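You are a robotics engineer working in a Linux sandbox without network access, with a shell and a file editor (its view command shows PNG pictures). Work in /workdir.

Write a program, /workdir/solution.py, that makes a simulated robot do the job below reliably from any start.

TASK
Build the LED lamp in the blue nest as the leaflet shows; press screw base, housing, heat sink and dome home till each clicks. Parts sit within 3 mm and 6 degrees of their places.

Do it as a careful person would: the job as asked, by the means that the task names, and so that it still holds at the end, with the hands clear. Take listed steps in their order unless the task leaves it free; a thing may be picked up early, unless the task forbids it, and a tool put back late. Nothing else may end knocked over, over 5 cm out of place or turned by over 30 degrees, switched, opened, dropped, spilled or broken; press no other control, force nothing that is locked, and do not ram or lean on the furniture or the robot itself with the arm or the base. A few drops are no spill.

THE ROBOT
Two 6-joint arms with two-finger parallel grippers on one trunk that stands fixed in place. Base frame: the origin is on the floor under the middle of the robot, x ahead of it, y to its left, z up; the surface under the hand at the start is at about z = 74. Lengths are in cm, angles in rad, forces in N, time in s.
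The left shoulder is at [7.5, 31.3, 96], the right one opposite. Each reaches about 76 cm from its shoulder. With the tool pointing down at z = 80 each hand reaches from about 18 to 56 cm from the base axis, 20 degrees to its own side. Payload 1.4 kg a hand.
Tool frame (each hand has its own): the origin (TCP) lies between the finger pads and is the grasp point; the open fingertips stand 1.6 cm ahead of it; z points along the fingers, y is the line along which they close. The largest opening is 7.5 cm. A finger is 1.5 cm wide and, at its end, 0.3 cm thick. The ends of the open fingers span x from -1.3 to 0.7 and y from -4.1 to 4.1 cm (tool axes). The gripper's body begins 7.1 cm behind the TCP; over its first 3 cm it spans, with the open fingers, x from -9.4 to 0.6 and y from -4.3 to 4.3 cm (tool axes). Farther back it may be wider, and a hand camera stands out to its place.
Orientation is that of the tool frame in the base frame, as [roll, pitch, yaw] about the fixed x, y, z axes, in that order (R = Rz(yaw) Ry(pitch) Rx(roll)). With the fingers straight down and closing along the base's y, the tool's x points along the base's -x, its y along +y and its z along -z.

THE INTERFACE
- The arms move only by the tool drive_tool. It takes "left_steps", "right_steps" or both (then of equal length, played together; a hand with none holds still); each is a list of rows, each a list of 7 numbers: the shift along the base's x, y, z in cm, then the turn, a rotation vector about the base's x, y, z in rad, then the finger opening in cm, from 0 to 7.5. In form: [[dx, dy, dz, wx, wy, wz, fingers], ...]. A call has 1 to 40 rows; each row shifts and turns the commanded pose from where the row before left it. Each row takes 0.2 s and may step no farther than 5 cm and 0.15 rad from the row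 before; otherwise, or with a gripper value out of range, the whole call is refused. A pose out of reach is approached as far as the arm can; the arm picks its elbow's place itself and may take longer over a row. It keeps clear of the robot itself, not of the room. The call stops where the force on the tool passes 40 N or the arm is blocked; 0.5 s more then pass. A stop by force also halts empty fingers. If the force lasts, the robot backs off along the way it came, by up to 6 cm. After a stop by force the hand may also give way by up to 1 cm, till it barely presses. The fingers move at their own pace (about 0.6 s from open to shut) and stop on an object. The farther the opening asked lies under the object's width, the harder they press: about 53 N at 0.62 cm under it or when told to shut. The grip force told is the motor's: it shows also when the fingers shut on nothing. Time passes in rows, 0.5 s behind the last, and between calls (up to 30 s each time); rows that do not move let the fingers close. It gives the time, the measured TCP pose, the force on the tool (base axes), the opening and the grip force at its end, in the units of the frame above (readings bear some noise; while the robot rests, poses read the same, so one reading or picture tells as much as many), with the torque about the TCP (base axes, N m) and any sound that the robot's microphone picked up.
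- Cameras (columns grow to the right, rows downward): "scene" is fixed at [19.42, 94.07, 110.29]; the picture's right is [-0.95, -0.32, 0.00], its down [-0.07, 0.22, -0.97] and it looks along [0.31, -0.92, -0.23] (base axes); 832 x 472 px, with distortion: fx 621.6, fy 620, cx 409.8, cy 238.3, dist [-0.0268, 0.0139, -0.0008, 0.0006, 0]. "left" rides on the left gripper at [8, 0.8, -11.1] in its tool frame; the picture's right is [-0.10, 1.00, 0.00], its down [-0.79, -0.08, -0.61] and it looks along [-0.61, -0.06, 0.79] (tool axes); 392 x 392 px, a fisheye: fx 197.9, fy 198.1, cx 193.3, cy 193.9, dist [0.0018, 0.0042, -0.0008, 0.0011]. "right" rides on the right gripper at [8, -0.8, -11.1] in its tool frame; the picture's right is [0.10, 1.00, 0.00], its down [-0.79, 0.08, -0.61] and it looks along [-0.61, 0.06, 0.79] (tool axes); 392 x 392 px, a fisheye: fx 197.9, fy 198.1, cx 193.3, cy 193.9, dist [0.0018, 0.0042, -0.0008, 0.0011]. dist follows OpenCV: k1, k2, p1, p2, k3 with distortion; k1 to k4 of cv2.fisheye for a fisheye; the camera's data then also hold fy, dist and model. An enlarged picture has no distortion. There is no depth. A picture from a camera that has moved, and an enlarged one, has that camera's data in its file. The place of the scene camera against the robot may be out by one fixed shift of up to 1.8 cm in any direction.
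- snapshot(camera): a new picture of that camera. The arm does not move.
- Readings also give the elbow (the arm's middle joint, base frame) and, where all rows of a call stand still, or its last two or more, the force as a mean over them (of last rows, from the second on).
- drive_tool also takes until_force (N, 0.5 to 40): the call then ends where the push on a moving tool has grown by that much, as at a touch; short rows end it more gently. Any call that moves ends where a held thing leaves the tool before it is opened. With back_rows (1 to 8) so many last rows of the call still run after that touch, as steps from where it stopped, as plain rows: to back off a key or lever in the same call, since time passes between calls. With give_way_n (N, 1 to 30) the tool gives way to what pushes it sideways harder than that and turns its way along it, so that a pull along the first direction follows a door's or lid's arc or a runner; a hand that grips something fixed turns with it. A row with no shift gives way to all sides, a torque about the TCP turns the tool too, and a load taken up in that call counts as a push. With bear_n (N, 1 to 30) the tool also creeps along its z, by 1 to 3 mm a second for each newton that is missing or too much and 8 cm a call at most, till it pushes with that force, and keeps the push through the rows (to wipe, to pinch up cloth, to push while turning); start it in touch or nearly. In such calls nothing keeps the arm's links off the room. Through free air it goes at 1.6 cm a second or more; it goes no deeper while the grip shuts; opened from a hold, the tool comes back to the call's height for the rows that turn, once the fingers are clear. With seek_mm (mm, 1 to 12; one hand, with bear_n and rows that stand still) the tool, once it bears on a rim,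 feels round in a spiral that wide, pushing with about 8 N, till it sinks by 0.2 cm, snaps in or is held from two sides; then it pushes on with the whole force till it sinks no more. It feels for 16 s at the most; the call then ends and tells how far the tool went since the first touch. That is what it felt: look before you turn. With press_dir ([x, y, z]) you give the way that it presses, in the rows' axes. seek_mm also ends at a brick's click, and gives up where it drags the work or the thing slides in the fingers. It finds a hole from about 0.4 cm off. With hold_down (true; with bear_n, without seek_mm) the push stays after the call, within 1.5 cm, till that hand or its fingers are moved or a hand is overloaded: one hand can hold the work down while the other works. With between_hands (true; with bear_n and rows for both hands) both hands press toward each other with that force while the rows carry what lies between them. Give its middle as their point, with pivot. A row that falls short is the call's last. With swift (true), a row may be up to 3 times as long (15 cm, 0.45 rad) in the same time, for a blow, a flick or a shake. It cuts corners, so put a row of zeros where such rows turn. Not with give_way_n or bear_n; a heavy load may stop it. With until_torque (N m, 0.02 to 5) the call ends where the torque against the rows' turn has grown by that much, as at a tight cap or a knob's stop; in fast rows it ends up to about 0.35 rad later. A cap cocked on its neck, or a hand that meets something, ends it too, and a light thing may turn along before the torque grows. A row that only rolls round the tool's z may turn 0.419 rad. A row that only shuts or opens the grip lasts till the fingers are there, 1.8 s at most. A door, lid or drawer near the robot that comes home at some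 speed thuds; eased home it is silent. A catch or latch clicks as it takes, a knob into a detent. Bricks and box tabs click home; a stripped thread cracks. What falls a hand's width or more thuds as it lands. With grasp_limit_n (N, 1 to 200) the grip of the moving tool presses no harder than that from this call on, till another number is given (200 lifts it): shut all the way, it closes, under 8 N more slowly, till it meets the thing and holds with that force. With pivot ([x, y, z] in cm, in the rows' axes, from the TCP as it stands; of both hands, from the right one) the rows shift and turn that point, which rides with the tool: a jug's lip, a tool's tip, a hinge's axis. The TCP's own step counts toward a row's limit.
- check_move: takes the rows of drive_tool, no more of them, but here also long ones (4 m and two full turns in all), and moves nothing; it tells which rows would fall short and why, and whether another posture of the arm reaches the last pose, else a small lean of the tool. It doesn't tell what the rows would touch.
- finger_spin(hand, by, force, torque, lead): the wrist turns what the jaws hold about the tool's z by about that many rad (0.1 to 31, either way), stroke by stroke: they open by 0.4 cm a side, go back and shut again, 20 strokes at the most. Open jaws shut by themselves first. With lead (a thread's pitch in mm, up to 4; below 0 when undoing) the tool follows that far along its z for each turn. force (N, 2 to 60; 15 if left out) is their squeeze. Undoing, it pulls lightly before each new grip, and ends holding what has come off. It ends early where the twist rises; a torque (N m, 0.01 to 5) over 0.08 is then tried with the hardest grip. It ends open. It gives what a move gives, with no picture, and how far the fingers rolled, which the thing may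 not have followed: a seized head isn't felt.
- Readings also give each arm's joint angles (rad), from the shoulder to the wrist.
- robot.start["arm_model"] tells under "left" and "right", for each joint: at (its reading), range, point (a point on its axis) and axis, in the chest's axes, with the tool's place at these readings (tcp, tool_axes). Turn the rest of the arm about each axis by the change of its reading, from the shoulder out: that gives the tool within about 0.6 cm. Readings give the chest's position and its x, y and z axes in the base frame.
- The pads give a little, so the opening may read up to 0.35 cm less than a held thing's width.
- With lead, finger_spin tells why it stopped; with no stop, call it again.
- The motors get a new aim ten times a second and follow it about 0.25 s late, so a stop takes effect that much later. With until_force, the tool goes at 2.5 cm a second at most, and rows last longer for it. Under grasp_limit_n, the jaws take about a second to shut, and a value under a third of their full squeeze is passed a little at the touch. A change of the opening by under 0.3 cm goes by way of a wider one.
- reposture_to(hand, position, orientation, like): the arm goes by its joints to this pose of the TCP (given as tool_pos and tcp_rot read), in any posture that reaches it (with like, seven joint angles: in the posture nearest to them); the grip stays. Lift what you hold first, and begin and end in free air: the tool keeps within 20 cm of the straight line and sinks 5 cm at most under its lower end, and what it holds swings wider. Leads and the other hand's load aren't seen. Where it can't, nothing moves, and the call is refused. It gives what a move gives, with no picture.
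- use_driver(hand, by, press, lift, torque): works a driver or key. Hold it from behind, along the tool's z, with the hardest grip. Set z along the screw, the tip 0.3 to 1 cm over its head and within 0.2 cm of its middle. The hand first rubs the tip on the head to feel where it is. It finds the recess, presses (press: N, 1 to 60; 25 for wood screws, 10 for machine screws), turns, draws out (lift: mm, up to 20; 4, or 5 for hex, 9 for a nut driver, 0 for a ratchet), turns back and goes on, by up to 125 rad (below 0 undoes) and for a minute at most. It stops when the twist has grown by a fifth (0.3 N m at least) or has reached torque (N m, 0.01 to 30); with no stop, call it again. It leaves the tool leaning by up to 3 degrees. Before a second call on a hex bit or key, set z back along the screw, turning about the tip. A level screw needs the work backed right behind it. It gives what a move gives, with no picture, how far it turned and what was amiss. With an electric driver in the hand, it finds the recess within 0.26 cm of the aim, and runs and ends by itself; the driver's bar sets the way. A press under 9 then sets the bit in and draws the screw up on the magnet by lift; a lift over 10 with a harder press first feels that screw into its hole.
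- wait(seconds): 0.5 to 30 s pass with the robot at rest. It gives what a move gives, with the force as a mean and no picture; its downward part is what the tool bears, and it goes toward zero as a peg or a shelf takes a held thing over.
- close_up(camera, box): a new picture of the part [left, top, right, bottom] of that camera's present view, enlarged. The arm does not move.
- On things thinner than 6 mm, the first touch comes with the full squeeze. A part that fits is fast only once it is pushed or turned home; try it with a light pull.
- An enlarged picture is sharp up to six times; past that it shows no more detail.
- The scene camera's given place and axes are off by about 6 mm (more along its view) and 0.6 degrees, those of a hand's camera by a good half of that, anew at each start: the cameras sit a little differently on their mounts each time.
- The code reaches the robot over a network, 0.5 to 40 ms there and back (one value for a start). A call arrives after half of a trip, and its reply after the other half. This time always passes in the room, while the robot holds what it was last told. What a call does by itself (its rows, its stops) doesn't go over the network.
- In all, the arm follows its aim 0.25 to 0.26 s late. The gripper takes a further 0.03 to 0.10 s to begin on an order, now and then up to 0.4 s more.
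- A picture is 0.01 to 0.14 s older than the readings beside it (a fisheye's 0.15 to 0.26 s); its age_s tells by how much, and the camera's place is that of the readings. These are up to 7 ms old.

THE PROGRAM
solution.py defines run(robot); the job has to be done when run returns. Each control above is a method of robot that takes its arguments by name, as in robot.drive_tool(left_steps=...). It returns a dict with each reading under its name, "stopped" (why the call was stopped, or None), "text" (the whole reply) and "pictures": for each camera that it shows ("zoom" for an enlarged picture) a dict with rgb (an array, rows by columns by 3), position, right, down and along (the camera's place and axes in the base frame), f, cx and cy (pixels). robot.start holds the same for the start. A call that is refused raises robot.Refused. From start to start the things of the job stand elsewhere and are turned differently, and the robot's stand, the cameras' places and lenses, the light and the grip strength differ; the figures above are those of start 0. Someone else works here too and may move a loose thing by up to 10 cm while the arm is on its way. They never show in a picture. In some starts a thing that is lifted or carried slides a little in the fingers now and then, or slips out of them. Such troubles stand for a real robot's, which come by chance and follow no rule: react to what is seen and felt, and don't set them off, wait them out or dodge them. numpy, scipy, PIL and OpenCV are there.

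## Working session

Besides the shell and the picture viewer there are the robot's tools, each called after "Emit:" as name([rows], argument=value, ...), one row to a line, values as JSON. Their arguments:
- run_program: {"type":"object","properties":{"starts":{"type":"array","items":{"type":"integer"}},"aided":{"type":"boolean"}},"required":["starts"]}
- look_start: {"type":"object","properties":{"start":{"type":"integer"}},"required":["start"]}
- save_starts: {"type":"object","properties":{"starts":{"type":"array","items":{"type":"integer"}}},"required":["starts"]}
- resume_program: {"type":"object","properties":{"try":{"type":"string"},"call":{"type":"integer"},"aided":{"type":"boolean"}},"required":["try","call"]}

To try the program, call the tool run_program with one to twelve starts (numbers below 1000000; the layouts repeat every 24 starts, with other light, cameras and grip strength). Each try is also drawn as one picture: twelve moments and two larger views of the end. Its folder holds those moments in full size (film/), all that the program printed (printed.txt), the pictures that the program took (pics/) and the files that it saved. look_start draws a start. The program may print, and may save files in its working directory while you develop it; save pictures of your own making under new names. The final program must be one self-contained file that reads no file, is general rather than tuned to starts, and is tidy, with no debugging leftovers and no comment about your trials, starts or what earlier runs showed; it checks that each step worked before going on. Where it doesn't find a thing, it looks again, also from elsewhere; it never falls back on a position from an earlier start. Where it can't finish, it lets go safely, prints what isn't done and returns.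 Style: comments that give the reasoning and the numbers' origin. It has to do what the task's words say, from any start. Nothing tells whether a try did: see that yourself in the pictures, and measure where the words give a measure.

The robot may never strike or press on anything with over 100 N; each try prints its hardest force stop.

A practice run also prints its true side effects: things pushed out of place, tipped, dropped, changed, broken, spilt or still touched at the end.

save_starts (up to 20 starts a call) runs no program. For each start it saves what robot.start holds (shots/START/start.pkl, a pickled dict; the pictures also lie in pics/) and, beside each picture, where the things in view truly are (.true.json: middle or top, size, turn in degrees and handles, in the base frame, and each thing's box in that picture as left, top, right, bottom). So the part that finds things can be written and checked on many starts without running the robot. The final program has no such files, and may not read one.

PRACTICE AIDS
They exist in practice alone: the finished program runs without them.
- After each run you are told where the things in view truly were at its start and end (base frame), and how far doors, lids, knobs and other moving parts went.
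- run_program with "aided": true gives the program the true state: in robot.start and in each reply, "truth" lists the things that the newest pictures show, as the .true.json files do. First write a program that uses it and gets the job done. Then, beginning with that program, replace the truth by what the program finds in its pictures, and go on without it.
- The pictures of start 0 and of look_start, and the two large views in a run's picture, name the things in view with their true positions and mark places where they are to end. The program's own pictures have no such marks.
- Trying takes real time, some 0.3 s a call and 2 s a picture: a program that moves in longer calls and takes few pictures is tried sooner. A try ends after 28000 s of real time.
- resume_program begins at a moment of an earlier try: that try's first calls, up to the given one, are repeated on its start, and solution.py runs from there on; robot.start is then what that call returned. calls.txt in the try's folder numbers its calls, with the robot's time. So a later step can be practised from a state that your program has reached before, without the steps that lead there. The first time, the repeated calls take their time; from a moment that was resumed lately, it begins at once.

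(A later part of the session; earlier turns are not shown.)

```bash
cd /workdir/dev && cat src/6_job.py
```

```text
# ---------------------------------------------------------------- the job


def grip_on(part, yaw, tilt):
    """The tool's pose in the part's frame: pads on its axis, fingertips at their height."""
    axes = tool_axes(yaw, tilt)
    lowest = min((axes @ (x, 0, 1.55))[2] for x in (-0.5, 0.65))
    return pose(np.r_[-(axes @ PAD)[:2], part.tips - lowest], axes)


class Step:
    """One step of the leaflet: a part is fetched and seated."""

    def __init__(self, bench, part):
        self.bench, self.where, self.part = bench, bench.where, part
        self.arm = self.watcher = None
        self.grip = None  # the tool's planned pose in the part's frame
        self.end = 0.0  # the part's planned turn on its seat
        self.held = None  # the part's pose in the hand
        self.taken_at = None  # the tool's pose, as read, and the part's when it left the table
        self.at_lamp = False

    def run(self):
        """Work until the part sits; each round goes on from where the last one left it."""
        self.bench.in_work, troubled = self.part, False
        for _ in range(10):
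            try:
                if troubled:
                    troubled = False
                    self.draw_back()
                if self.held is None and self.at_lamp:
                    if self.sits_right():
                        self.bench.done.append(self.part)
                        return
                    self.take()
                else:
                    if self.held is None:
                        self.pick(keyed=self.part.keyed or self.part is SLEEVE)
                    self.carry()
                self.insert()
                self.release()
            except Trouble as trouble:
                print(f"Trouble: {trouble}.")
                troubled = True
        self.let_go()
        raise Trouble(f"the {self.part.name} could not be seated")

    def set_aside(self):
        """Move the part to the nearest bare spot where the growing lamp will not be in the way."""
        try:
            self.pick(keyed=False)
            self.arm.go(raised(self.arm.tool, 8))
            view, back = self.arm.snapshot(), inverse(self.arm.camera)
            here, nest = self.where[self.part][:3, 3], self.where[NEST][:3, 3]
            for shift in np.vstack([ring(far, 0, 24) for far in range(3, 20)]):
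                patch = here + shift + np.vstack([ring(r, 0) for r in (1, 2.5, self.part.radius + 3)])
                pixels = view.pixels(apply(back, patch))
                if (shift[0] < 2 and np.linalg.norm(here + shift - nest) > 10
                        and view.holds(pixels).all() and is_green(view.colours(pixels)).all()):
                    self.put_down(shift)
                    return
        except Trouble as trouble:
            print(f"Trouble: {trouble}.")
        self.let_go()

    # ------------------------------------------------------------ picking

    def plan(self, keyed):
        """Choose the easiest arm and grip that take the part and bring it home."""
        bench, part = self.bench, self.part
        here, seat = upright(self.where[part]), upright(bench.seat_of(part))
        options = []
        for arm in bench.arms:
            take, put = arm.bearing(here[:3, 3]), arm.bearing(seat[:3, 3])
            if part.keyed:
                yaws = np.arange(0, 2, 1 / len(part.widths)) * np.pi
            else:
                yaws = take - heading(here) + np.radians(range(-120, 121, 10))
            for yaw in yaws:
                for end in [0, np.pi] if keyed else [put - heading(seat) - yaw]:
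                    twists = wrapped(np.array([heading(here) + yaw - take, heading(seat) + end + yaw - put]))
                    # Tipped by about 0.5 rad, the hand reaches far and its camera sees into the seat.
                    for tilt in np.radians([10, 20, 27, 33, 39, 45]):
                        cost = twists ** 2 @ (1, 1.5) + 12 * (tilt - 0.5) ** 2 + arm.stretch(here[:3, 3]) / 20
                        options.append((cost, arm, grip_on(part, yaw, tilt), end))
        options.sort(key=lambda option: option[0])
        hand = hand_points(max(part.widths) + 1.8)
        # Ever smaller demands: room round the hand, rad to spare in the joints, share out of sight.
        for room, spare, hidden in ((1.2, 0.12, 0.2), (0.6, 0.06, 0.2), (0.3, 0.03, 0.35), (0.0, 0.0, 0.6)):
            for _, arm, grip, end in options:
                take, put = here @ grip, seat @ spun(end) @ grip
                if (bench.room(apply(take, hand), part) > room
                        and all(bench.hidden(part, (raised(take, h) @ arm.mount)[:3, 3], room) < hidden
                                for h in (0, 4))
                        and all(arm.reaches(T, spare)
                                for T in (raised(put, part.entry + 3), raised(take, 7), take, put))):
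                    self.arm, self.watcher, self.grip, self.end = arm, bench.other(arm), grip, end
                    return
        del self.where[part]
        raise Trouble(f"there is no way to reach the {part.name}")

    def sight(self, reach):
        """See where the part stands on the table, from close by. Gives the picture."""
        part, camera, T = self.part, self.arm.camera, self.where[self.part]
        view = self.arm.close_up(apply(T, part.bounds(reach)))
        others = self.bench.hands() + self.bench.scenery(part)
        if reach > 1:  # after a long move, the hand's height is as uncertain as its place
            # Seen from its edge, the driver board is like any straight line: its holder shows where it is.
            kind, place = (HOLDER, ON_HOLDER[BOARD]) if part is BOARD else (part, np.eye(4))
            guesses = along_sight(T @ inverse(place), camera, reach, 0.6)
            found, T = recognise(kind, view, camera, guesses, others, reach)
            T, reach = T @ place, 0.5
        else:
            found = 1.0
        if part is BOARD:
            others.append(Node(T @ inverse(ON_HOLDER[BOARD]), HOLDER.solids, show=False))
        score, self.where[part] = recognise(part, view, camera, [T], others, reach, T[2, 3])
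        if min(found, score) < 0.45:
            del self.where[part]
            raise Trouble(f"the {part.name} is not where it was seen")
        return view

    def follow(self, reach):
        """Sight the part where it stands still: what seems its shift is the arm's error."""
        if self.at_lamp:
            self.measure(reach)
            return
        before = self.where[self.part]
        self.sight(reach)
        self.arm.drift[:3] -= (self.where[self.part] - before)[:3, 3]
        self.where[self.part] = pose(before[:3, 3], self.where[self.part][:3, :3])

    def hover(self, over):
        """Bring the open hand to this pose, or as far above it as is safe, and sight the part."""
        bench = self.bench
        while bench.room(apply(over, hand_points(7.5))) < 2.2:  # the arm may be out by 2 cm
            over = raised(over, 0.3)
        bench.park(self.watcher)
        self.arm.open_wide()
        bench.travel(self.arm, over)
        if np.linalg.norm((over - self.where[NEST])[:2, 3]) < 11 and bench.sight_nest(self.arm, 3.0):
            self.sight(3.0)
        else:
            self.follow(3.0)

    def read_ribs(self):
        """Turn the sleeve's frame to its slot. Seen along the slot, the ribs hardly show."""
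        self.plan(keyed=False)
        arm, evidence = self.arm, np.zeros(len(RIB_TURNS))
        for twist in (0, 0.7, -0.7, 0.35, -0.35, 1.1, -1.1):
            over = raised(upright(self.where[SLEEVE]) @ spun(twist) @ self.grip, 6.2)
            hidden = self.bench.hidden(SLEEVE, (over @ arm.mount)[:3, 3], 0.5)
            if twist and (hidden > 0.35 or not arm.reaches(over)):
                continue
            self.hover(over)
            view = self.sight(0.5)
            others = self.bench.hands() + self.bench.scenery(SLEEVE)
            evidence += rib_evidence(view, arm.camera, self.where[SLEEVE], others)
            best = RIB_TURNS[evidence.argmax()]
            rivals = evidence[np.abs(wrapped(RIB_TURNS - best, np.pi)) > 0.25]
            if evidence.max() > 1.5 * rivals.max() + 0.08:
                break
        self.where[SLEEVE] = self.where[SLEEVE] @ spun(wrapped(best, np.pi))

    def grip_error(self):
        """How far the tool is beside and above its planned grip."""
        error = difference(self.arm.tool, upright(self.where[self.part]) @ self.grip)
        return np.linalg.norm(error[:2]), error[2]

    def reach_round(self):
        """Steer the open fingers down round the part, with a look after each step."""
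        steering = Steering(self.arm)
        clear = self.part.height - self.part.tips + 0.7
        aside, above = self.grip_error()
        for attempt in range(22):
            if above > clear + 0.6:
                height = max(clear, above - 2.0 * (attempt == 0 or aside < 0.6))
            elif aside < 0.35:  # half of the gap beside each finger
                height = 0.0 if above < 0.7 else 0.35
            else:
                height = np.clip(above, 0, clear)
            steering.toward(raised(upright(self.where[self.part]) @ self.grip, height), 0.8)
            self.follow(0.8)
            aside, above = self.grip_error()
            if aside < 0.1 + 0.01 * attempt and abs(above) < 0.1 + 0.005 * attempt:
                return
        raise Trouble(f"the fingers do not come to the {self.part.name}")

    def holds(self):
        # The pads give, so the opening reads up to 0.35 cm under the width.
        return -0.45 < self.arm.opening - self.part.width(self.grip) < 0.25

    def take(self):
        """Shut the fingers on the part, again if they sit badly."""
        arm, part, width = self.arm, self.part, self.part.width(self.grip)
        for attempt in range(3):
            arm.set_fingers(width + (1.2 if part is DIODES else 1.6))
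            self.reach_round()
            arm.set_fingers(max(width - 0.7, 0), rows=6, grasp_limit_n=part.squeeze)
            arm.set_fingers(0, rows=1)
            self.follow(0.8)
            aside, above = self.grip_error()
            # Fingertips 0.25 cm too low would land on the lamp before the part is home.
            if self.holds() and aside < 0.4 and -0.2 - 0.04 * attempt < above < 0.25 + 0.08 * attempt:
                self.held = inverse(arm.tool) @ self.where[part]
                return
        raise Trouble(f"the fingers get no good hold of the {part.name}")

    def pick(self, keyed):
        part = self.part
        if part not in self.where:
            self.bench.survey([part])
        if part not in self.where:
            raise Trouble(f"the {part.name} is nowhere to be seen")
        if keyed and part is SLEEVE:
            self.read_ribs()
        for _ in range(2):
            planned = self.where[part]
            self.plan(keyed)
            self.hover(upright(planned) @ self.grip)
            if np.linalg.norm((self.where[part] - planned)[:2, 3]) < 0.6:
                break
        self.take()
        self.taken_at = self.arm.read, self.where[part]
        self.arm.go(raised(self.arm.tool, 2.5), 0.5)
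        self.check_grip()

    def check_grip(self):
        if self.held is not None and not self.holds():
            self.held = None
            if self.at_lamp:  # then it has most likely dropped onto its seat
                self.where[self.part] = raised(self.where[self.part], -self.offset()[2, 3])
            else:
                del self.where[self.part]
            raise Trouble(f"the {self.part.name} has slipped out of the fingers")

    # ------------------------------------------------------------ seeing the part at the lamp

    def post_watcher(self, tool):
        """Put the free hand where its camera sees the lamp square to the working hand's view."""
        bench, watcher = self.bench, self.watcher
        height = max(bench.lamp_top() + 3, TABLE + 11)
        for angle in np.radians([85, 70, 100, 55]):
            yaw = facing(tool) - watcher.sign * angle
            place = self.where[NEST][:2, 3] - 14.5 * np.array([np.cos(yaw), np.sin(yaw)])
            T = pose((*place, height), tool_axes(yaw, 0.55))
            if watcher.reaches(T) and bench.room(apply(T, hand_points(7.5))) > 1.5:
                break
        watcher.open_wide()
        watcher.drift = watcher.drift_at_nest.copy()
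        bench.travel(watcher, T)
        bench.take_bearings(watcher)

    def track(self):
        """Let a held part go with the hand; gives its pose."""
        if self.held is not None:
            self.where[self.part] = self.arm.tool @ self.held
        return self.where[self.part]

    def search_both(self, views, lamp, reach):
        """Find the lamp and then the part in both close-ups, roughly."""
        part, whole = self.part, joined(list(lamp.values()))
        for arm, view in zip((self.arm, self.watcher), views):
            others = [Node(self.track(), part.solids), *self.bench.hands()]
            guesses = along_sight(whole.T, arm.camera, 0.7 * reach, 0.3)
            found = search(view, arm.camera, whole.solids, guesses, others, reach, 0.06)[0]
            arm.camera_is_at(whole.T @ inverse(found) @ arm.camera)
        # The hand's own camera gives a line of sight; the other tells where on it the part is,
        # and in a wide search also how it has swung between the pads.
        T, others = self.track(), [whole, *self.bench.hands()]
        for swings in ((0, -0.1, 0.1, -0.2, 0.2), (0,))[reach <= 1:]:
            T = search(views[0], self.arm.camera, part.solids, [T], others, reach, 0.06)[0]
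            middle = pose(part.height / 2 * UP)
            guesses = [moved(guess, np.r_[0, 0, 0, swing * self.arm.tool[:3, 1]]) @ inverse(middle)
                       for swing in swings for guess in along_sight(T @ middle, self.arm.camera, 1.0, 0.125)]
            T = search(views[1], self.watcher.camera, part.solids, guesses, others, 0.1, 0.06)[0]
        self.where[part] = T

    def match(self, reach, least):
        """Fit lamp, part and cameras to a close-up from each hand. The fit is taken only if each
        picture bears out at least this share of the lamp's edges, and of the part's."""
        bench, part, arms = self.bench, self.part, (self.arm, self.watcher)
        points = np.vstack([apply(self.track(), part.bounds(0.4 + reach)),
                            apply(self.where[NEST], ring(2.9 + reach, NEST.height))])
        views = [arm.close_up(points) for arm in arms]
        lamp = bench.lamp(0.08 if reach else 0.02)
        if reach:
            self.search_both(views, lamp, reach)
        thing = bench.node(part, 0.3, 0.05)
        spreads = [(0.3, 0.012)] * 2 if reach else [(0.15, 0.005), (0.03, 0.0)]
        cameras = [Node(arm.camera, (), *spread) for arm, spread in zip(arms, spreads)]
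        fit(list(zip(views, cameras)), [thing, *lamp.values(), *bench.hands()], 0.2 if reach else 0.15)
        matched, seen = np.vstack([thing.tally, cameras[0].tally + cameras[1].tally - thing.tally]).T
        if np.min((matched + 8) / (seen + 8)) < least:  # a handful of points tells nothing
            return False
        for arm, camera in zip(arms, cameras[:2 if reach else 1]):
            arm.camera_is_at(camera.T)
        bench.note_lamp(lamp)
        if seen[:2].sum() < 40:  # deep in the lamp
            self.track()
        else:
            self.where[part] = thing.T
            if self.held is not None:
                self.held = inverse(self.arm.tool) @ thing.T
        return True

    def measure(self, reach=0.0):
        """See the part and the lamp, searching more widely if they are not where expected."""
        # A true fit bears out 0.6 to 0.95 of the edges, one that is 2 mm out under 0.4.
        for reach, least in ((reach, 0.62), (1.0, 0.55), (1.5, 0.5), (0.5, 0.42)):
            if reach > 1:
                for arm in self.bench.arms:
                    self.bench.sight_nest(arm, 3.0)
            if self.match(reach, least):
                return
        raise Trouble(f"the {self.part.name} is not to be made out at the lamp")

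    # ------------------------------------------------------------ placing

    def offset(self):
        """The part's pose on its seat, without such turns about its axis as do not matter."""
        part = self.part
        T = inverse(self.bench.seat_of(part)) @ self.where[part]
        spare = heading(T) - (wrapped(heading(T), np.pi) if part.keyed or part is SLEEVE else 0)
        return T @ spun(-spare)

    def way_in(self):
        """Where over its seat the part should be: off the axis while it has a loose thing to enter."""
        part = self.part
        if self.offset()[2, 3] < part.entry - 0.5:
            return np.zeros(2)
        return apply(inverse(self.bench.seat_of(part)) @ self.where[part.on], part.on.height * UP)[:2]

    def tool_for(self, height):
        """The tool's pose that puts the held part square over its seat, at this height."""
        bench, seat = self.bench, self.bench.seat_of(self.part)
        goal = seat @ pose((*self.way_in(), height)) @ inverse(seat @ self.offset()) @ self.arm.tool
        if bench.done and height < self.part.entry:
            # A hand that followed the lamp as it pushed it would tip it: lead it back instead.
            tip = difference(bench.seat_of(BASE), self.where[BASE])[3:]
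            tip *= max(1 - 0.01 / (np.linalg.norm(tip) + 1e-9), 0)
            goal = moved(self.where[BASE], np.r_[0, 0, 0, tip]) @ inverse(self.where[BASE]) @ goal
        return goal

    def carry(self):
        """Bring the part over the lamp and the other hand's camera beside it."""
        bench, arm = self.bench, self.arm
        seat = upright(bench.seat_of(self.part)) @ spun(self.end)
        over = raised(seat, bench.lamp_top() + 2.0 - seat[2, 3]) @ inverse(self.held)
        arm.drift = arm.drift_at_nest.copy()
        bench.travel(arm, over, hanging=np.linalg.norm(self.held[:3, 3]))
        self.check_grip()
        self.track()
        self.post_watcher(over)
        bench.take_bearings(arm)
        self.measure(0.8)
        self.at_lamp = True

    def insert(self):
        """Lower the part, with a look after each step, until it is home or sticks."""
        arm, part, caught = self.arm, self.part, self.bench.caught
        steering, snags, in_doubt = Steering(arm), 0, False
        for attempt in range(60):
            offset = self.offset()
            aside, height = np.linalg.norm(offset[:2, 3] - self.way_in()), offset[2, 3]
            gap, pushed = height - part.entry, -arm.lead[2]
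            # Once the base is loose under the housing, the next click may be its own.
            in_doubt |= part is HOUSING and not caught
            if (part in caught and (pushed > 1.7 or not in_doubt)) if part.clicks else height < 0.15:
                return
            # The catches take 2 to 4 N; from about 11 N on the lamp tips in the nest.
            if pushed > (2.2 if part.clicks and height < 0.3 else 1.2) or (gap < 0 and aside > 0.45):
                snags += 1
                if snags > 1 and gap < -0.3:  # it will stay there for a new grip
                    return
                arm.relax(lift=0.6)
                steering = Steering(arm)
            else:
                if gap < -0.2:
                    goal = max(height - 0.6, -0.25 if part.clicks else 0.03)
                elif gap < 0.45 and aside < (0.11 if gap > 0.1 else 0.15):  # the chamfers take 0.15 cm
                    goal = height - 0.3
                else:
                    goal = min(height, part.entry + max(0.25, 2 * aside, 0.35 * gap, gap - 1.5))
                steering.toward(self.tool_for(goal), pace=0.25)
            self.check_grip()
            if attempt == 0:  # the first step turns the wrist through its play
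                self.track()
                self.bench.sight_nest(arm, 1.5)
            self.measure()
        raise Trouble(f"the {part.name} does not go in")

    def release(self):
        arm, part, width = self.arm, self.part, self.part.width(self.grip)
        arm.relax()
        self.held = None
        if arm.opening < width + 0.8:
            if part is BOARD:  # opened wider in the sleeve's mouth, the fingertips would take it along
                arm.set_fingers(0.65, rows=1)
                arm.go(raised(arm.tool, 0.8), 0.4)
            arm.set_fingers(width + 1.5, rows=3)
        arm.go(raised(arm.tool, part.height - part.tips + 2.0), 0.8)

    def sits_right(self):
        """Whether the released part is in its place. If it is not on the lamp at all, it is forgotten."""
        bench, part = self.bench, self.part
        self.arm.open_wide()
        bench.sight_nest(self.arm, 1.5)
        try:
            self.measure(0.4)
        except Trouble:
            if part not in bench.caught:
                self.at_lamp = False
                del self.where[part]
                raise
        if part.clicks:  # its catch holds it exactly in place
            if part in bench.caught:
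                self.where[part] = bench.seat_of(part)
            return part in bench.caught
        error = difference(self.offset(), np.eye(4))
        # A little inside the task's 3 mm and 6 degrees, for what the cameras may be out.
        return np.linalg.norm(error[:3]) < 0.25 and np.linalg.norm(error[3:]) < np.radians(5)

    def draw_back(self):
        """Get clear after a trouble. A held part stays in the hand unless it is well into the lamp."""
        for arm in self.bench.arms:
            arm.relax()
        if self.arm is None:
            return
        self.check_grip()
        if self.held is None or self.at_lamp and self.offset()[2, 3] < self.part.entry - 0.3:
            self.release()

    def put_down(self, shift):
        """Stand the part on the table, this far from where it was taken."""
        arm, (read, stood) = self.arm, self.taken_at
        self.bench.park(self.watcher)
        over = pose(shift + 1.5 * UP) @ moved(read, arm.drift)
        self.bench.travel(arm, over, hanging=np.linalg.norm(self.held[:3, 3]))
        for _ in range(12):
            if arm.lead[2] > -0.8:  # about 2 N more than friction
                arm.step(np.r_[-0.3 * UP, 0, 0, 0])
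        self.where[self.part] = pose(shift) @ stood
        self.release()

    def let_go(self):
        self.draw_back()
        if self.held is not None:
            self.put_down(np.zeros(3))


def press_base(bench, height):
    """Click the base home under the lamp. Its catch answers only to a push on the base itself,
    so two shut hands pinch it, at this height between nest and housing, and bear down."""
    def fingertips_at(arm, radius, level):
        axes = turn((-0.85 * arm.sign, 0, 0)) @ tool_axes(0, 0)  # leaning clear of the housing's flare
        tip = bench.where[NEST][:3, 3] + (0, arm.sign * radius, level)
        return pose(tip - axes @ (0.05, 0, 1.55), axes)

    bench.in_work = BASE
    for arm in bench.arms:
        bench.park(arm)
    try:
        for arm in bench.arms:
            bench.travel(arm, fingertips_at(arm, 9, 12))
            bench.take_bearings(arm)
            arm.set_fingers(0)
            arm.go(fingertips_at(arm, 5, 6.5))
            steering = Steering(arm)
            for radius in (3.5, 2.5, 2.0, 1.75, *[1.6] * 6):  # they touch at 1.5
                goal = fingertips_at(arm, radius, height + 0.5 * (radius - 1.6))
                if not bench.sight_nest(arm, 1.0):
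                    bench.take_bearings(arm)
                if radius == 1.6 and np.abs(difference(goal, arm.tool)).max() < 0.12:
                    break
                steering.toward(goal)
        for _ in range(16):
            slack = [arm for arm in bench.arms if -arm.sign * arm.lead[1] < 0.9]  # under 3 N, they slide
            for arm in slack or bench.arms:
                arm.step(np.array([0, -0.2 * arm.sign, 0, 0, 0, 0] if slack else [0, 0, -0.25, 0, 0, 0]))
            if BASE in bench.caught or all(arm.lead[2] < -1.2 for arm in bench.arms):
                break
    finally:
        # Fingers under the housing must go out sideways before they may rise.
        under = [arm for arm in bench.arms if arm.tool[2, 3] < TABLE + 10]
        for arm in under:
            arm.relax()
        for arm in under:
            arm.go(fingertips_at(arm, 4, 5), 0.5)
            arm.go(fingertips_at(arm, 9, 12))
            arm.open_wide()


def build(bench):
    for arm in bench.arms:
        bench.calibrate_mount(arm)
    bench.survey(PARTS)
    Step(bench, BASE).run()
    for part in (SLEEVE, SINK, DOME):
        # Within 2.5 cm behind the housing, a part would be out of the fingers' reach.
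        away = (bench.where[part] - bench.where[NEST])[:2, 3] if part in bench.where else np.zeros(2)
        if away[0] > 0 and np.linalg.norm(away) < HOUSING.radius + 2.5 + part.radius:
            Step(bench, part).set_aside()
    for part in PARTS[1:]:
        Step(bench, part).run()
    for height in (4.05, 3.85, 4.25, 4.05):
        if BASE not in bench.caught:
            try:
                press_base(bench, height)
            except Trouble as trouble:
                print(f"Trouble: {trouble}.")


def run(robot):
    bench = Bench(robot)
    for work in (lambda: build(bench), *(lambda arm=arm: bench.park(arm) for arm in bench.arms)):
        try:
            work()
        except Trouble as trouble:
            print(f"Stopped: {trouble}.")
    undone = [part.name for part in PARTS if part not in (bench.caught if part.clicks else bench.done)]
    print("Not home: " + ", ".join(undone) + "." if undone else "The lamp is built; all four catches hold.")
```

```bash
cd /workdir/dev && cat src/0_head.py src/1_vision.py
```

```text
"""Builds the LED lamp in the blue nest, in the leaflet's order.

The joint readings are out by millimetres and degrees, while the parts fit with half a
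millimetre of play. So every grip and every insertion is steered by sight: the known
shapes of nest and parts are fitted to the edges in close-ups from the hand cameras.
One hand carries a part; the other watches from the side, which gives the depth that
one camera lacks. Lengths are in cm, angles in rad, forces in N.
"""

import time
from dataclasses import dataclass

import cv2
import numpy as np
from numpy.linalg import inv as inverse
from scipy.spatial import ConvexHull
from scipy.spatial.transform import Rotation
# ---------------------------------------------------------------- poses (4 x 4, cm)

UP = np.array([0.0, 0.0, 1.0])


def turn(vector):
    return cv2.Rodrigues(np.array(vector, float))[0]


def turn_vector(matrix):
    return Rotation.from_matrix(matrix).as_rotvec()


def pose(place=(0, 0, 0), axes=None):
    T = np.eye(4)
    T[:3, 3] = place
    if axes is not None:
        T[:3, :3] = axes
    return T


def apply(T, points):
    return np.asarray(points, float) @ T[:3, :3].T + T[:3, 3]


def unit(v):
    v = np.asarray(v, float)
    return v / np.maximum(np.linalg.norm(v, axis=-1, keepdims=True), 1e-12)


def spun(angle):
    return pose(axes=turn(angle * UP))


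def raised(T, height):
    return pose(height * UP) @ T


def heading(T):
    return np.arctan2(T[1, 0], T[0, 0])


def upright(T):
    return pose(T[:3, 3]) @ spun(heading(T))


def wrapped(angle, period=2 * np.pi):
    return (angle + period / 2) % period - period / 2


def ring(radius, height, count=16):
    a = np.arange(count) * 2 * np.pi / count
    return np.c_[radius * np.cos(a), radius * np.sin(a), np.full(count, float(height))]


def difference(A, B):
    """Shift and rotation vector, in the outer frame, that lead from pose B to pose A."""
    return np.r_[A[:3, 3] - B[:3, 3], turn_vector(A[:3, :3] @ B[:3, :3].T)]


def moved(T, step):
    return pose(T[:3, 3] + step[:3], turn(step[3:]) @ T[:3, :3])


# ---------------------------------------------------------------- solids


class Lathe:
    """A solid of revolution. Profile rows are (radius, height, whether an edge shows there)."""

    def __init__(self, profile, at=(0, 0, 0), outline=True, count=48):
        self.profile = np.array(profile, float)
        self.at = np.array(at, float)
        self.outline = outline
        self.count = count
        self.per_side = np.ceil(np.abs(np.diff(self.profile[:, 1])) / 0.2 - 0.3).astype(int)

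    def edges(self, eye):
        """Points and tangents of its sharp rims and of its outline as seen from eye."""
        eye = eye - self.at
        points = [ring(r, z, self.count) for r, z, sharp in self.profile if sharp]
        tangents = [np.cross(UP, ring(1, 0, self.count))] * len(points)
        if self.outline and self.per_side.sum():
            k = np.repeat(np.arange(len(self.per_side)), self.per_side)
            s = np.concatenate([(np.arange(n) + 0.5) / n for n in self.per_side if n])
            dr, dz = (self.profile[k + 1] - self.profile[k])[:, :2].T
            r, z = self.profile[k, 0] + s * dr, self.profile[k, 1] + s * dz
            # The outline lies where the surface normal is square to the line of sight.
            cosine = (r + dr / dz * (eye[2] - z)) / max(np.hypot(eye[0], eye[1]), 1e-6)
            half = np.where(np.abs(cosine) < 0.95, np.arccos(np.clip(cosine, -1, 1)), np.nan)
            for b in np.arctan2(eye[1], eye[0]) + np.array([half, -half]):
                points.append(np.c_[r * np.cos(b), r * np.sin(b), z])
                tangents.append(unit(np.c_[dr * np.cos(b), dr * np.sin(b), dz]))
        if not points:
            return np.zeros((0, 3)), np.zeros((0, 3))
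        return np.vstack(points) + self.at, np.vstack(tangents)

    def depth(self, eye, rays):
        """Distance along each unit ray to the first hit, or infinity."""
        o = eye - self.at
        result = np.full(len(rays), np.inf)
        size = np.hypot(self.profile[:, 0], self.profile[:, 1]).max()
        near = o @ o - (rays @ o) ** 2 < size ** 2
        d = rays[near]
        r0, z0 = self.profile[:-1, 0, None], self.profile[:-1, 1, None]
        dr, dz = np.diff(self.profile[:, 0])[:, None], np.diff(self.profile[:, 1])[:, None]
        dz = np.where(np.abs(dz) < 1e-3, 1e-3, dz)
        # Each profile segment is a cone: dz * radius = u + v * distance.
        u, v = r0 * dz + dr * (o[2] - z0), dr * d[:, 2]
        a = dz ** 2 * (d[:, 0] ** 2 + d[:, 1] ** 2) - v ** 2
        b = dz ** 2 * (d[:, :2] @ o[:2]) - u * v
        c = dz ** 2 * (o[:2] @ o[:2]) - u ** 2
        with np.errstate(invalid="ignore", divide="ignore"):
            root = np.sqrt(b * b - a * c)
            t = np.array([(-b - root) / a, (-b + root) / a])
            s = (o[2] + t * d[:, 2] - z0) / dz
            result[near] = np.where((s >= 0) & (s <= 1) & (t > 0), t, np.inf).min(axis=(0, 1))
        return result


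class Block:
    """A box between two corners. With show=False it only hides what lies behind it."""

    def __init__(self, low, high, show=True, spacing=0.15):
        self.low, self.high = np.array(low, float), np.array(high, float)
        self.counts = (((self.high - self.low) / spacing).astype(int) * show).tolist()

    def edges(self, eye):
        points, tangents = [np.zeros((0, 3))], [np.zeros((0, 3))]
        for axis, n in enumerate(self.counts):
            for corner in ((0, 0), (0, 1), (1, 0), (1, 1)) if n > 1 else ():
                share = np.tile(np.insert(np.array(corner, float), axis, 0), (n, 1))
                share[:, axis] = (np.arange(n) + 1) / (n + 1)
                points.append(self.low + share * (self.high - self.low))
                tangents.append(np.tile(np.eye(3)[axis], (n, 1)))
        return np.vstack(points), np.vstack(tangents)

    def depth(self, eye, rays):
        with np.errstate(invalid="ignore", divide="ignore"):
            a, b = (self.low - eye) / rays, (self.high - eye) / rays
            enter, leave = np.minimum(a, b).max(axis=1), np.maximum(a, b).min(axis=1)
            return np.where((enter < leave) & (enter > 0), enter, np.inf)


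class Slab(Block):
    """A plate with rounded edges: only its outline is sharp in a picture."""

    def __init__(self, low, high, radius):
        super().__init__(np.array(low) + 0.4 * radius, np.array(high) - 0.4 * radius)
        self.core = Block(np.array(low) + radius, np.array(high) - radius, spacing=0.35)
        self.radius = radius

    def edges(self, eye):
        points, tangents = self.core.edges(eye)
        outward = np.sign(points - (self.low + self.high) / 2) * (1 - tangents)
        normal = unit(np.cross(tangents, points - eye))
        normal *= np.sign(np.sum(normal * outward, axis=1))[:, None]
        points = points + self.radius * normal
        points[(normal * outward < -1e-9).any(axis=1)] = np.nan
        return points, tangents


class Hull:
    """A convex solid that only hides what lies behind it."""

    def __init__(self, corners):
        self.faces = np.unique(ConvexHull(corners).equations.round(6), axis=0)

    def hit(self, eye, rays):
        """Distance along each ray to the solid, and the number of the face that it meets."""
        slope = rays @ self.faces[:, :3].T
        far = -(self.faces[:, :3] @ eye + self.faces[:, 3]) / np.where(slope == 0, 1e-12, slope)
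        enter = np.where(slope < 0, far, -np.inf)
        leave = np.where(slope < 0, np.inf, far).min(axis=1)
        first = enter.max(axis=1)
        return np.where((first < leave) & (first > 0), first, np.inf), enter.argmax(axis=1)

    def depth(self, eye, rays):
        return self.hit(eye, rays)[0]


class Wire:
    """A chain of straight edges that hides nothing."""

    def __init__(self, corners):
        corners = np.array(corners, float)
        sides = np.diff(corners, axis=0)
        share = np.linspace(0.15, 0.85, 12)[:, None, None]
        self.points = (corners[:-1] + share * sides).reshape(-1, 3)
        self.tangents = np.tile(unit(sides), (len(share), 1))

    def edges(self, eye):
        return self.points, self.tangents

    def depth(self, eye, rays):
        return np.full(len(rays), np.inf)


# ---------------------------------------------------------------- pictures and fitting


class Node:
    """A pose to be fitted: a camera, or a thing made of solids.

    shift (cm) and tilt (rad) say how far it may lie from the first guess, as one
    number or one for each axis; with no shift the pose is taken as known.
    """

    def __init__(self, T, solids=(), shift=0.0, tilt=0.0, show=True):
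        self.T, self.guess = T.copy(), T.copy()
        self.solids, self.show = solids, show
        self.spread = np.r_[np.ones(3) * shift, np.ones(3) * tilt] + 1e-6
        self.free = np.any(shift)
        self.tally = np.zeros((1, 2))  # for each picture: its edge points borne out, and those in sight

    @property
    def quality(self):
        """The share of its visible edge points that the pictures bear out."""
        matched, seen = self.tally.sum(axis=0)
        return matched / max(seen, 20)

    def edges(self, eye):
        points, tangents = zip(*(solid.edges(apply(inverse(self.T), eye)) for solid in self.solids))
        return apply(self.T, np.vstack(points)), np.vstack(tangents) @ self.T[:3, :3].T

    def depth(self, eye, rays):
        eye, rays = apply(inverse(self.T), eye), rays @ self.T[:3, :3]
        return np.min([solid.depth(eye, rays) for solid in self.solids], axis=0)


def joined(nodes, shift=0.0, tilt=0.0):
    """Several things as one, in the frame of the first."""
    back = inverse(nodes[0].T)
    return Node(nodes[0].T, [Node(back @ node.T, node.solids) for node in nodes], shift, tilt)


class View:
    """One picture with its lens, and the camera's pose as the robot reads it."""

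    def __init__(self, picture):
        self.rgb = np.asarray(picture["rgb"], np.float32)
        self.size = np.array(self.rgb.shape[1::-1])
        self.focal = np.array([picture["f"], picture.get("fy", picture["f"])], float)
        self.middle = np.array([picture["cx"], picture["cy"]], float)
        self.fisheye = picture["dist"] if picture.get("model") == "fisheye" else None
        axes = np.array([picture["right"], picture["down"], picture["along"]], float).T
        self.read = pose(picture["position"], Rotation.from_matrix(axes).as_matrix())

    def _bend(self, angle):
        return 1 + sum(k * angle ** (2 * i + 2) for i, k in enumerate(self.fisheye))

    def pixels(self, points):
        """Where points, given in the camera's frame, lie in the picture."""
        if self.fisheye is None:
            flat = points[..., :2] / np.maximum(points[..., 2:], 1e-3)
        else:
            r = np.maximum(np.linalg.norm(points[..., :2], axis=-1, keepdims=True), 1e-9)
            angle = np.arctan2(r, points[..., 2:])
            flat = points[..., :2] / r * angle * self._bend(angle)
        return flat * self.focal + self.middle

    def rays(self, pixels):
        flat = (np.asarray(pixels, float) - self.middle) / self.focal
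        if self.fisheye is None:
            return unit(np.concatenate([flat, np.ones_like(flat[..., :1])], axis=-1))
        r = angle = np.maximum(np.linalg.norm(flat, axis=-1, keepdims=True), 1e-9)
        for _ in range(3):
            angle = r / self._bend(angle)
        return np.concatenate([flat / r * np.sin(angle), np.cos(angle)], axis=-1)

    def holds(self, pixels, margin=3):
        inside = ((pixels > margin) & (pixels < self.size - 1 - margin)).all(axis=-1)
        if self.fisheye is not None:  # the lit disc ends 1.07 rad off the axis
            inside &= np.linalg.norm((pixels - self.middle) / self.focal, axis=-1) < 1.04
        return inside

    def colours(self, pixels, image=None):
        grid = np.asarray(pixels, np.float32)
        flat = grid.reshape(len(grid), -1, 2)
        image = self.rgb if image is None else image
        values = cv2.remap(image, flat, None, cv2.INTER_LINEAR, borderMode=cv2.BORDER_REPLICATE)
        return values.reshape(grid.shape[:-1] + image.shape[2:])


def visible_edges(view, camera, thing, things):
    """The thing's edge points in sight: place, pixel and the edge's normal there."""
    eye, back = camera[:3, 3], inverse(camera)
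    points, tangents = thing.edges(eye)
    index = np.flatnonzero(view.holds(view.pixels(apply(back, points))))
    for other in things:
        sight = points[index] - eye
        far = np.linalg.norm(sight, axis=1)
        index = index[other.depth(eye, sight / far[:, None]) > far - 0.04]
    points, tangents = points[index], tangents[index]
    pixels = view.pixels(apply(back, points))
    along = unit(view.pixels(apply(back, points + 0.01 * tangents)) - pixels)
    return points, pixels, np.c_[-along[:, 1], along[:, 0]]


def find_steps(view, pixels, normals, reach):
    """Colour steps across each edge point: their offsets (px) and how clear they are (0 to 1)."""
    offsets = np.arange(-reach - 3.0, reach + 4)
    along = np.c_[normals[:, 1], -normals[:, 0]]
    # Averaging along the edge takes the grain out without blurring the step.
    sideways = np.linspace(-3, 3, 5) if view.fisheye is None else np.linspace(-1, 1, 3)
    grid = (pixels[:, None, None] + offsets[None, :, None, None] * normals[:, None, None]
            + sideways[None, None, :, None] * along[:, None, None])
    line = view.colours(grid).mean(axis=2)
    slope = 0.7 * (line[:, 3:-1] - line[:, 1:-3]) + 0.3 * (line[:, 4:] - line[:, :-4])
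    slope = np.linalg.norm(slope, axis=2)
    before, at, after = slope[:, :-2], slope[:, 1:-1], slope[:, 2:]
    peak = (at > before) & (at >= after)
    place = offsets[3:-3] + np.where(
        peak, 0.5 * (after - before) / np.maximum(2 * at - before - after, 1e-6), 0)
    clear = np.maximum(at - 6, 0)  # grain alone gives steps of up to about 6 grey levels
    return place, np.where(peak, clear / (clear + 15), 0)


def match_edges(view, pixels, normals, width):
    """For each edge point, the offset of the likeliest step within about width px, and its weight."""
    place, clear = find_steps(view, pixels, normals, int(2.5 * width + 1))
    score = clear * np.exp(-0.5 * (place / width) ** 2)
    best = score.argmax(axis=1)
    rows = np.arange(len(best))
    score, total = score[rows, best], score.sum(axis=1)
    return place[rows, best], score * score / (total + 0.05), clear[rows, best]


def fit(shots, things, start=0.3):
    """Move the free cameras and things until their edges lie on the pictures' edges.

    shots are (view, camera) pairs. Edges are first sought about start cm from where
    they are expected, then in an ever narrower band, down to 0.2 mm or about a pixel.
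    """
    nodes = [camera for _, camera in shots] + list(things)
    free = [node for node in nodes if node.free]
    slot = {id(node): slice(6 * i, 6 * i + 6) for i, node in enumerate(free)}
    prior = np.concatenate([node.spread for node in free]) ** -2
    bands = np.geomspace(start, 0.02, int(np.log(start / 0.02) / np.log(1.45)) + 2)
    for band in (start, *bands, 0.02):
        normal_matrix = np.diag(prior)
        pull = prior * np.concatenate([difference(node.guess, node.T) for node in free])
        for node in nodes:
            node.tally = np.zeros((len(shots), 2))
        for shot, (view, camera) in enumerate(shots):
            back = inverse(camera.T)
            for thing in things:
                if not thing.show or not (thing.free or camera.free):
                    continue
                points, pixels, normals = visible_edges(view, camera.T, thing, things)
                if len(points) < 3:
                    continue
                # Pixels that an edge moves along its normal for each cm along x, y and z.
                nudged = view.pixels(apply(back, points[:, None] + 0.01 * np.eye(3)))
                gain = np.einsum("nij,nj->ni", nudged - pixels[:, None], normals) / 0.01
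                scale = np.median(np.linalg.norm(gain, axis=1))
                width = max(band * scale, 1.2 if view.fisheye is None else 0.8)
                offset, weight, clear = match_edges(view, pixels, normals, width)
                matched = (np.abs(offset) < max(width, 0.035 * scale)) & (clear > 0.15)
                rows = np.zeros((len(points), len(prior)))
                for node, sign in ((thing, 1), (camera, -1)):
                    node.tally[shot] += matched.sum(), len(points)
                    if node.free:
                        lever = points - node.T[:3, 3]
                        rows[:, slot[id(node)]] = sign * np.c_[gain, np.cross(lever, gain)]
                weight = 0.15 * weight / width ** 2  # neighbouring points share their errors
                normal_matrix += rows.T @ (rows * weight[:, None])
                pull += rows.T @ (weight * offset)
        step = np.linalg.solve(normal_matrix, pull)
        for node in free:
            node.T = moved(node.T, step[slot[id(node)]])


def edge_field(view, shrink):
    """How clearly an edge runs through each pixel of the shrunk picture, as a vector at twice
    the edge normal's angle, so that light-to-dark and dark-to-light count alike."""
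    small = cv2.resize(view.rgb, None, fx=1 / shrink, fy=1 / shrink, interpolation=cv2.INTER_AREA)
    gx, gy = (cv2.Sobel(small, cv2.CV_32F, *order, ksize=3) / 4 for order in ((1, 0), (0, 1)))
    field = np.dstack([(gx * gx - gy * gy).sum(axis=2), 2 * (gx * gy).sum(axis=2)])
    strength = np.maximum(np.sqrt(np.linalg.norm(field, axis=2, keepdims=True)) - 6, 0)
    return cv2.GaussianBlur((unit(field) * strength / (strength + 30)).astype(np.float32), (0, 0), 1.0)


def along_sight(T, camera, reach, step):
    """A pose, and its copies up to reach cm nearer and farther."""
    ray, n = unit((T - camera)[:3, 3]), int(reach / step + 0.01)
    return [pose(k * step * ray) @ T for k in sorted(range(-n, n + 1), key=abs)]


def search(view, camera, solids, guesses, others, reach, grain=0.12):
    """Slide a thing from each guessed pose up to reach cm across the picture, in steps of grain cm.

    Gives the poses of the matches that lie apart in the picture, the best first.
    """
    eye, back = camera[:3, 3], inverse(camera)
    scale = view.focal[0] / np.linalg.norm(guesses[0][:3, 3] - eye)
    shrink = max(1.0, grain * scale)
    n = int(reach * scale / shrink) + 1
    field = np.pad(edge_field(view, shrink), ((n, n + 1), (n, n + 1), (0, 0)))
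    found = []
    for guess in guesses:
        thing = Node(guess, solids)
        points, pixels, normals = visible_edges(view, camera, thing, [thing, *others])
        if len(points) < 15:
            continue
        doubled = np.c_[normals[:, 0] ** 2 - normals[:, 1] ** 2, 2 * normals[:, 0] * normals[:, 1]]
        cells = np.round((pixels + 0.5) / shrink - 0.5).astype(int)
        score = sum(field[v:v + 2 * n + 1, u:u + 2 * n + 1] @ d
                    for (u, v), d in zip(cells, doubled.astype(np.float32))) / len(points)
        peaks = score >= cv2.dilate(score, np.ones((9, 9)))
        centre = apply(back, points.mean(axis=0))
        for cell in np.argwhere(peaks)[np.argsort(-score[peaks])[:6]]:
            ray = view.rays(view.pixels(centre) + shrink * (cell[::-1] - n))
            shift = camera[:3, :3] @ (ray * np.linalg.norm(centre) - centre)
            found.append((score[tuple(cell)], cell, pose(shift) @ guess))
    found = sorted(found, key=lambda match: -match[0])[:30]
    return [T for i, (_, cell, T) in enumerate(found)
            if all(np.abs(cell - better).max() > 3 for _, better, _ in found[:i])] or guesses[:1]
```

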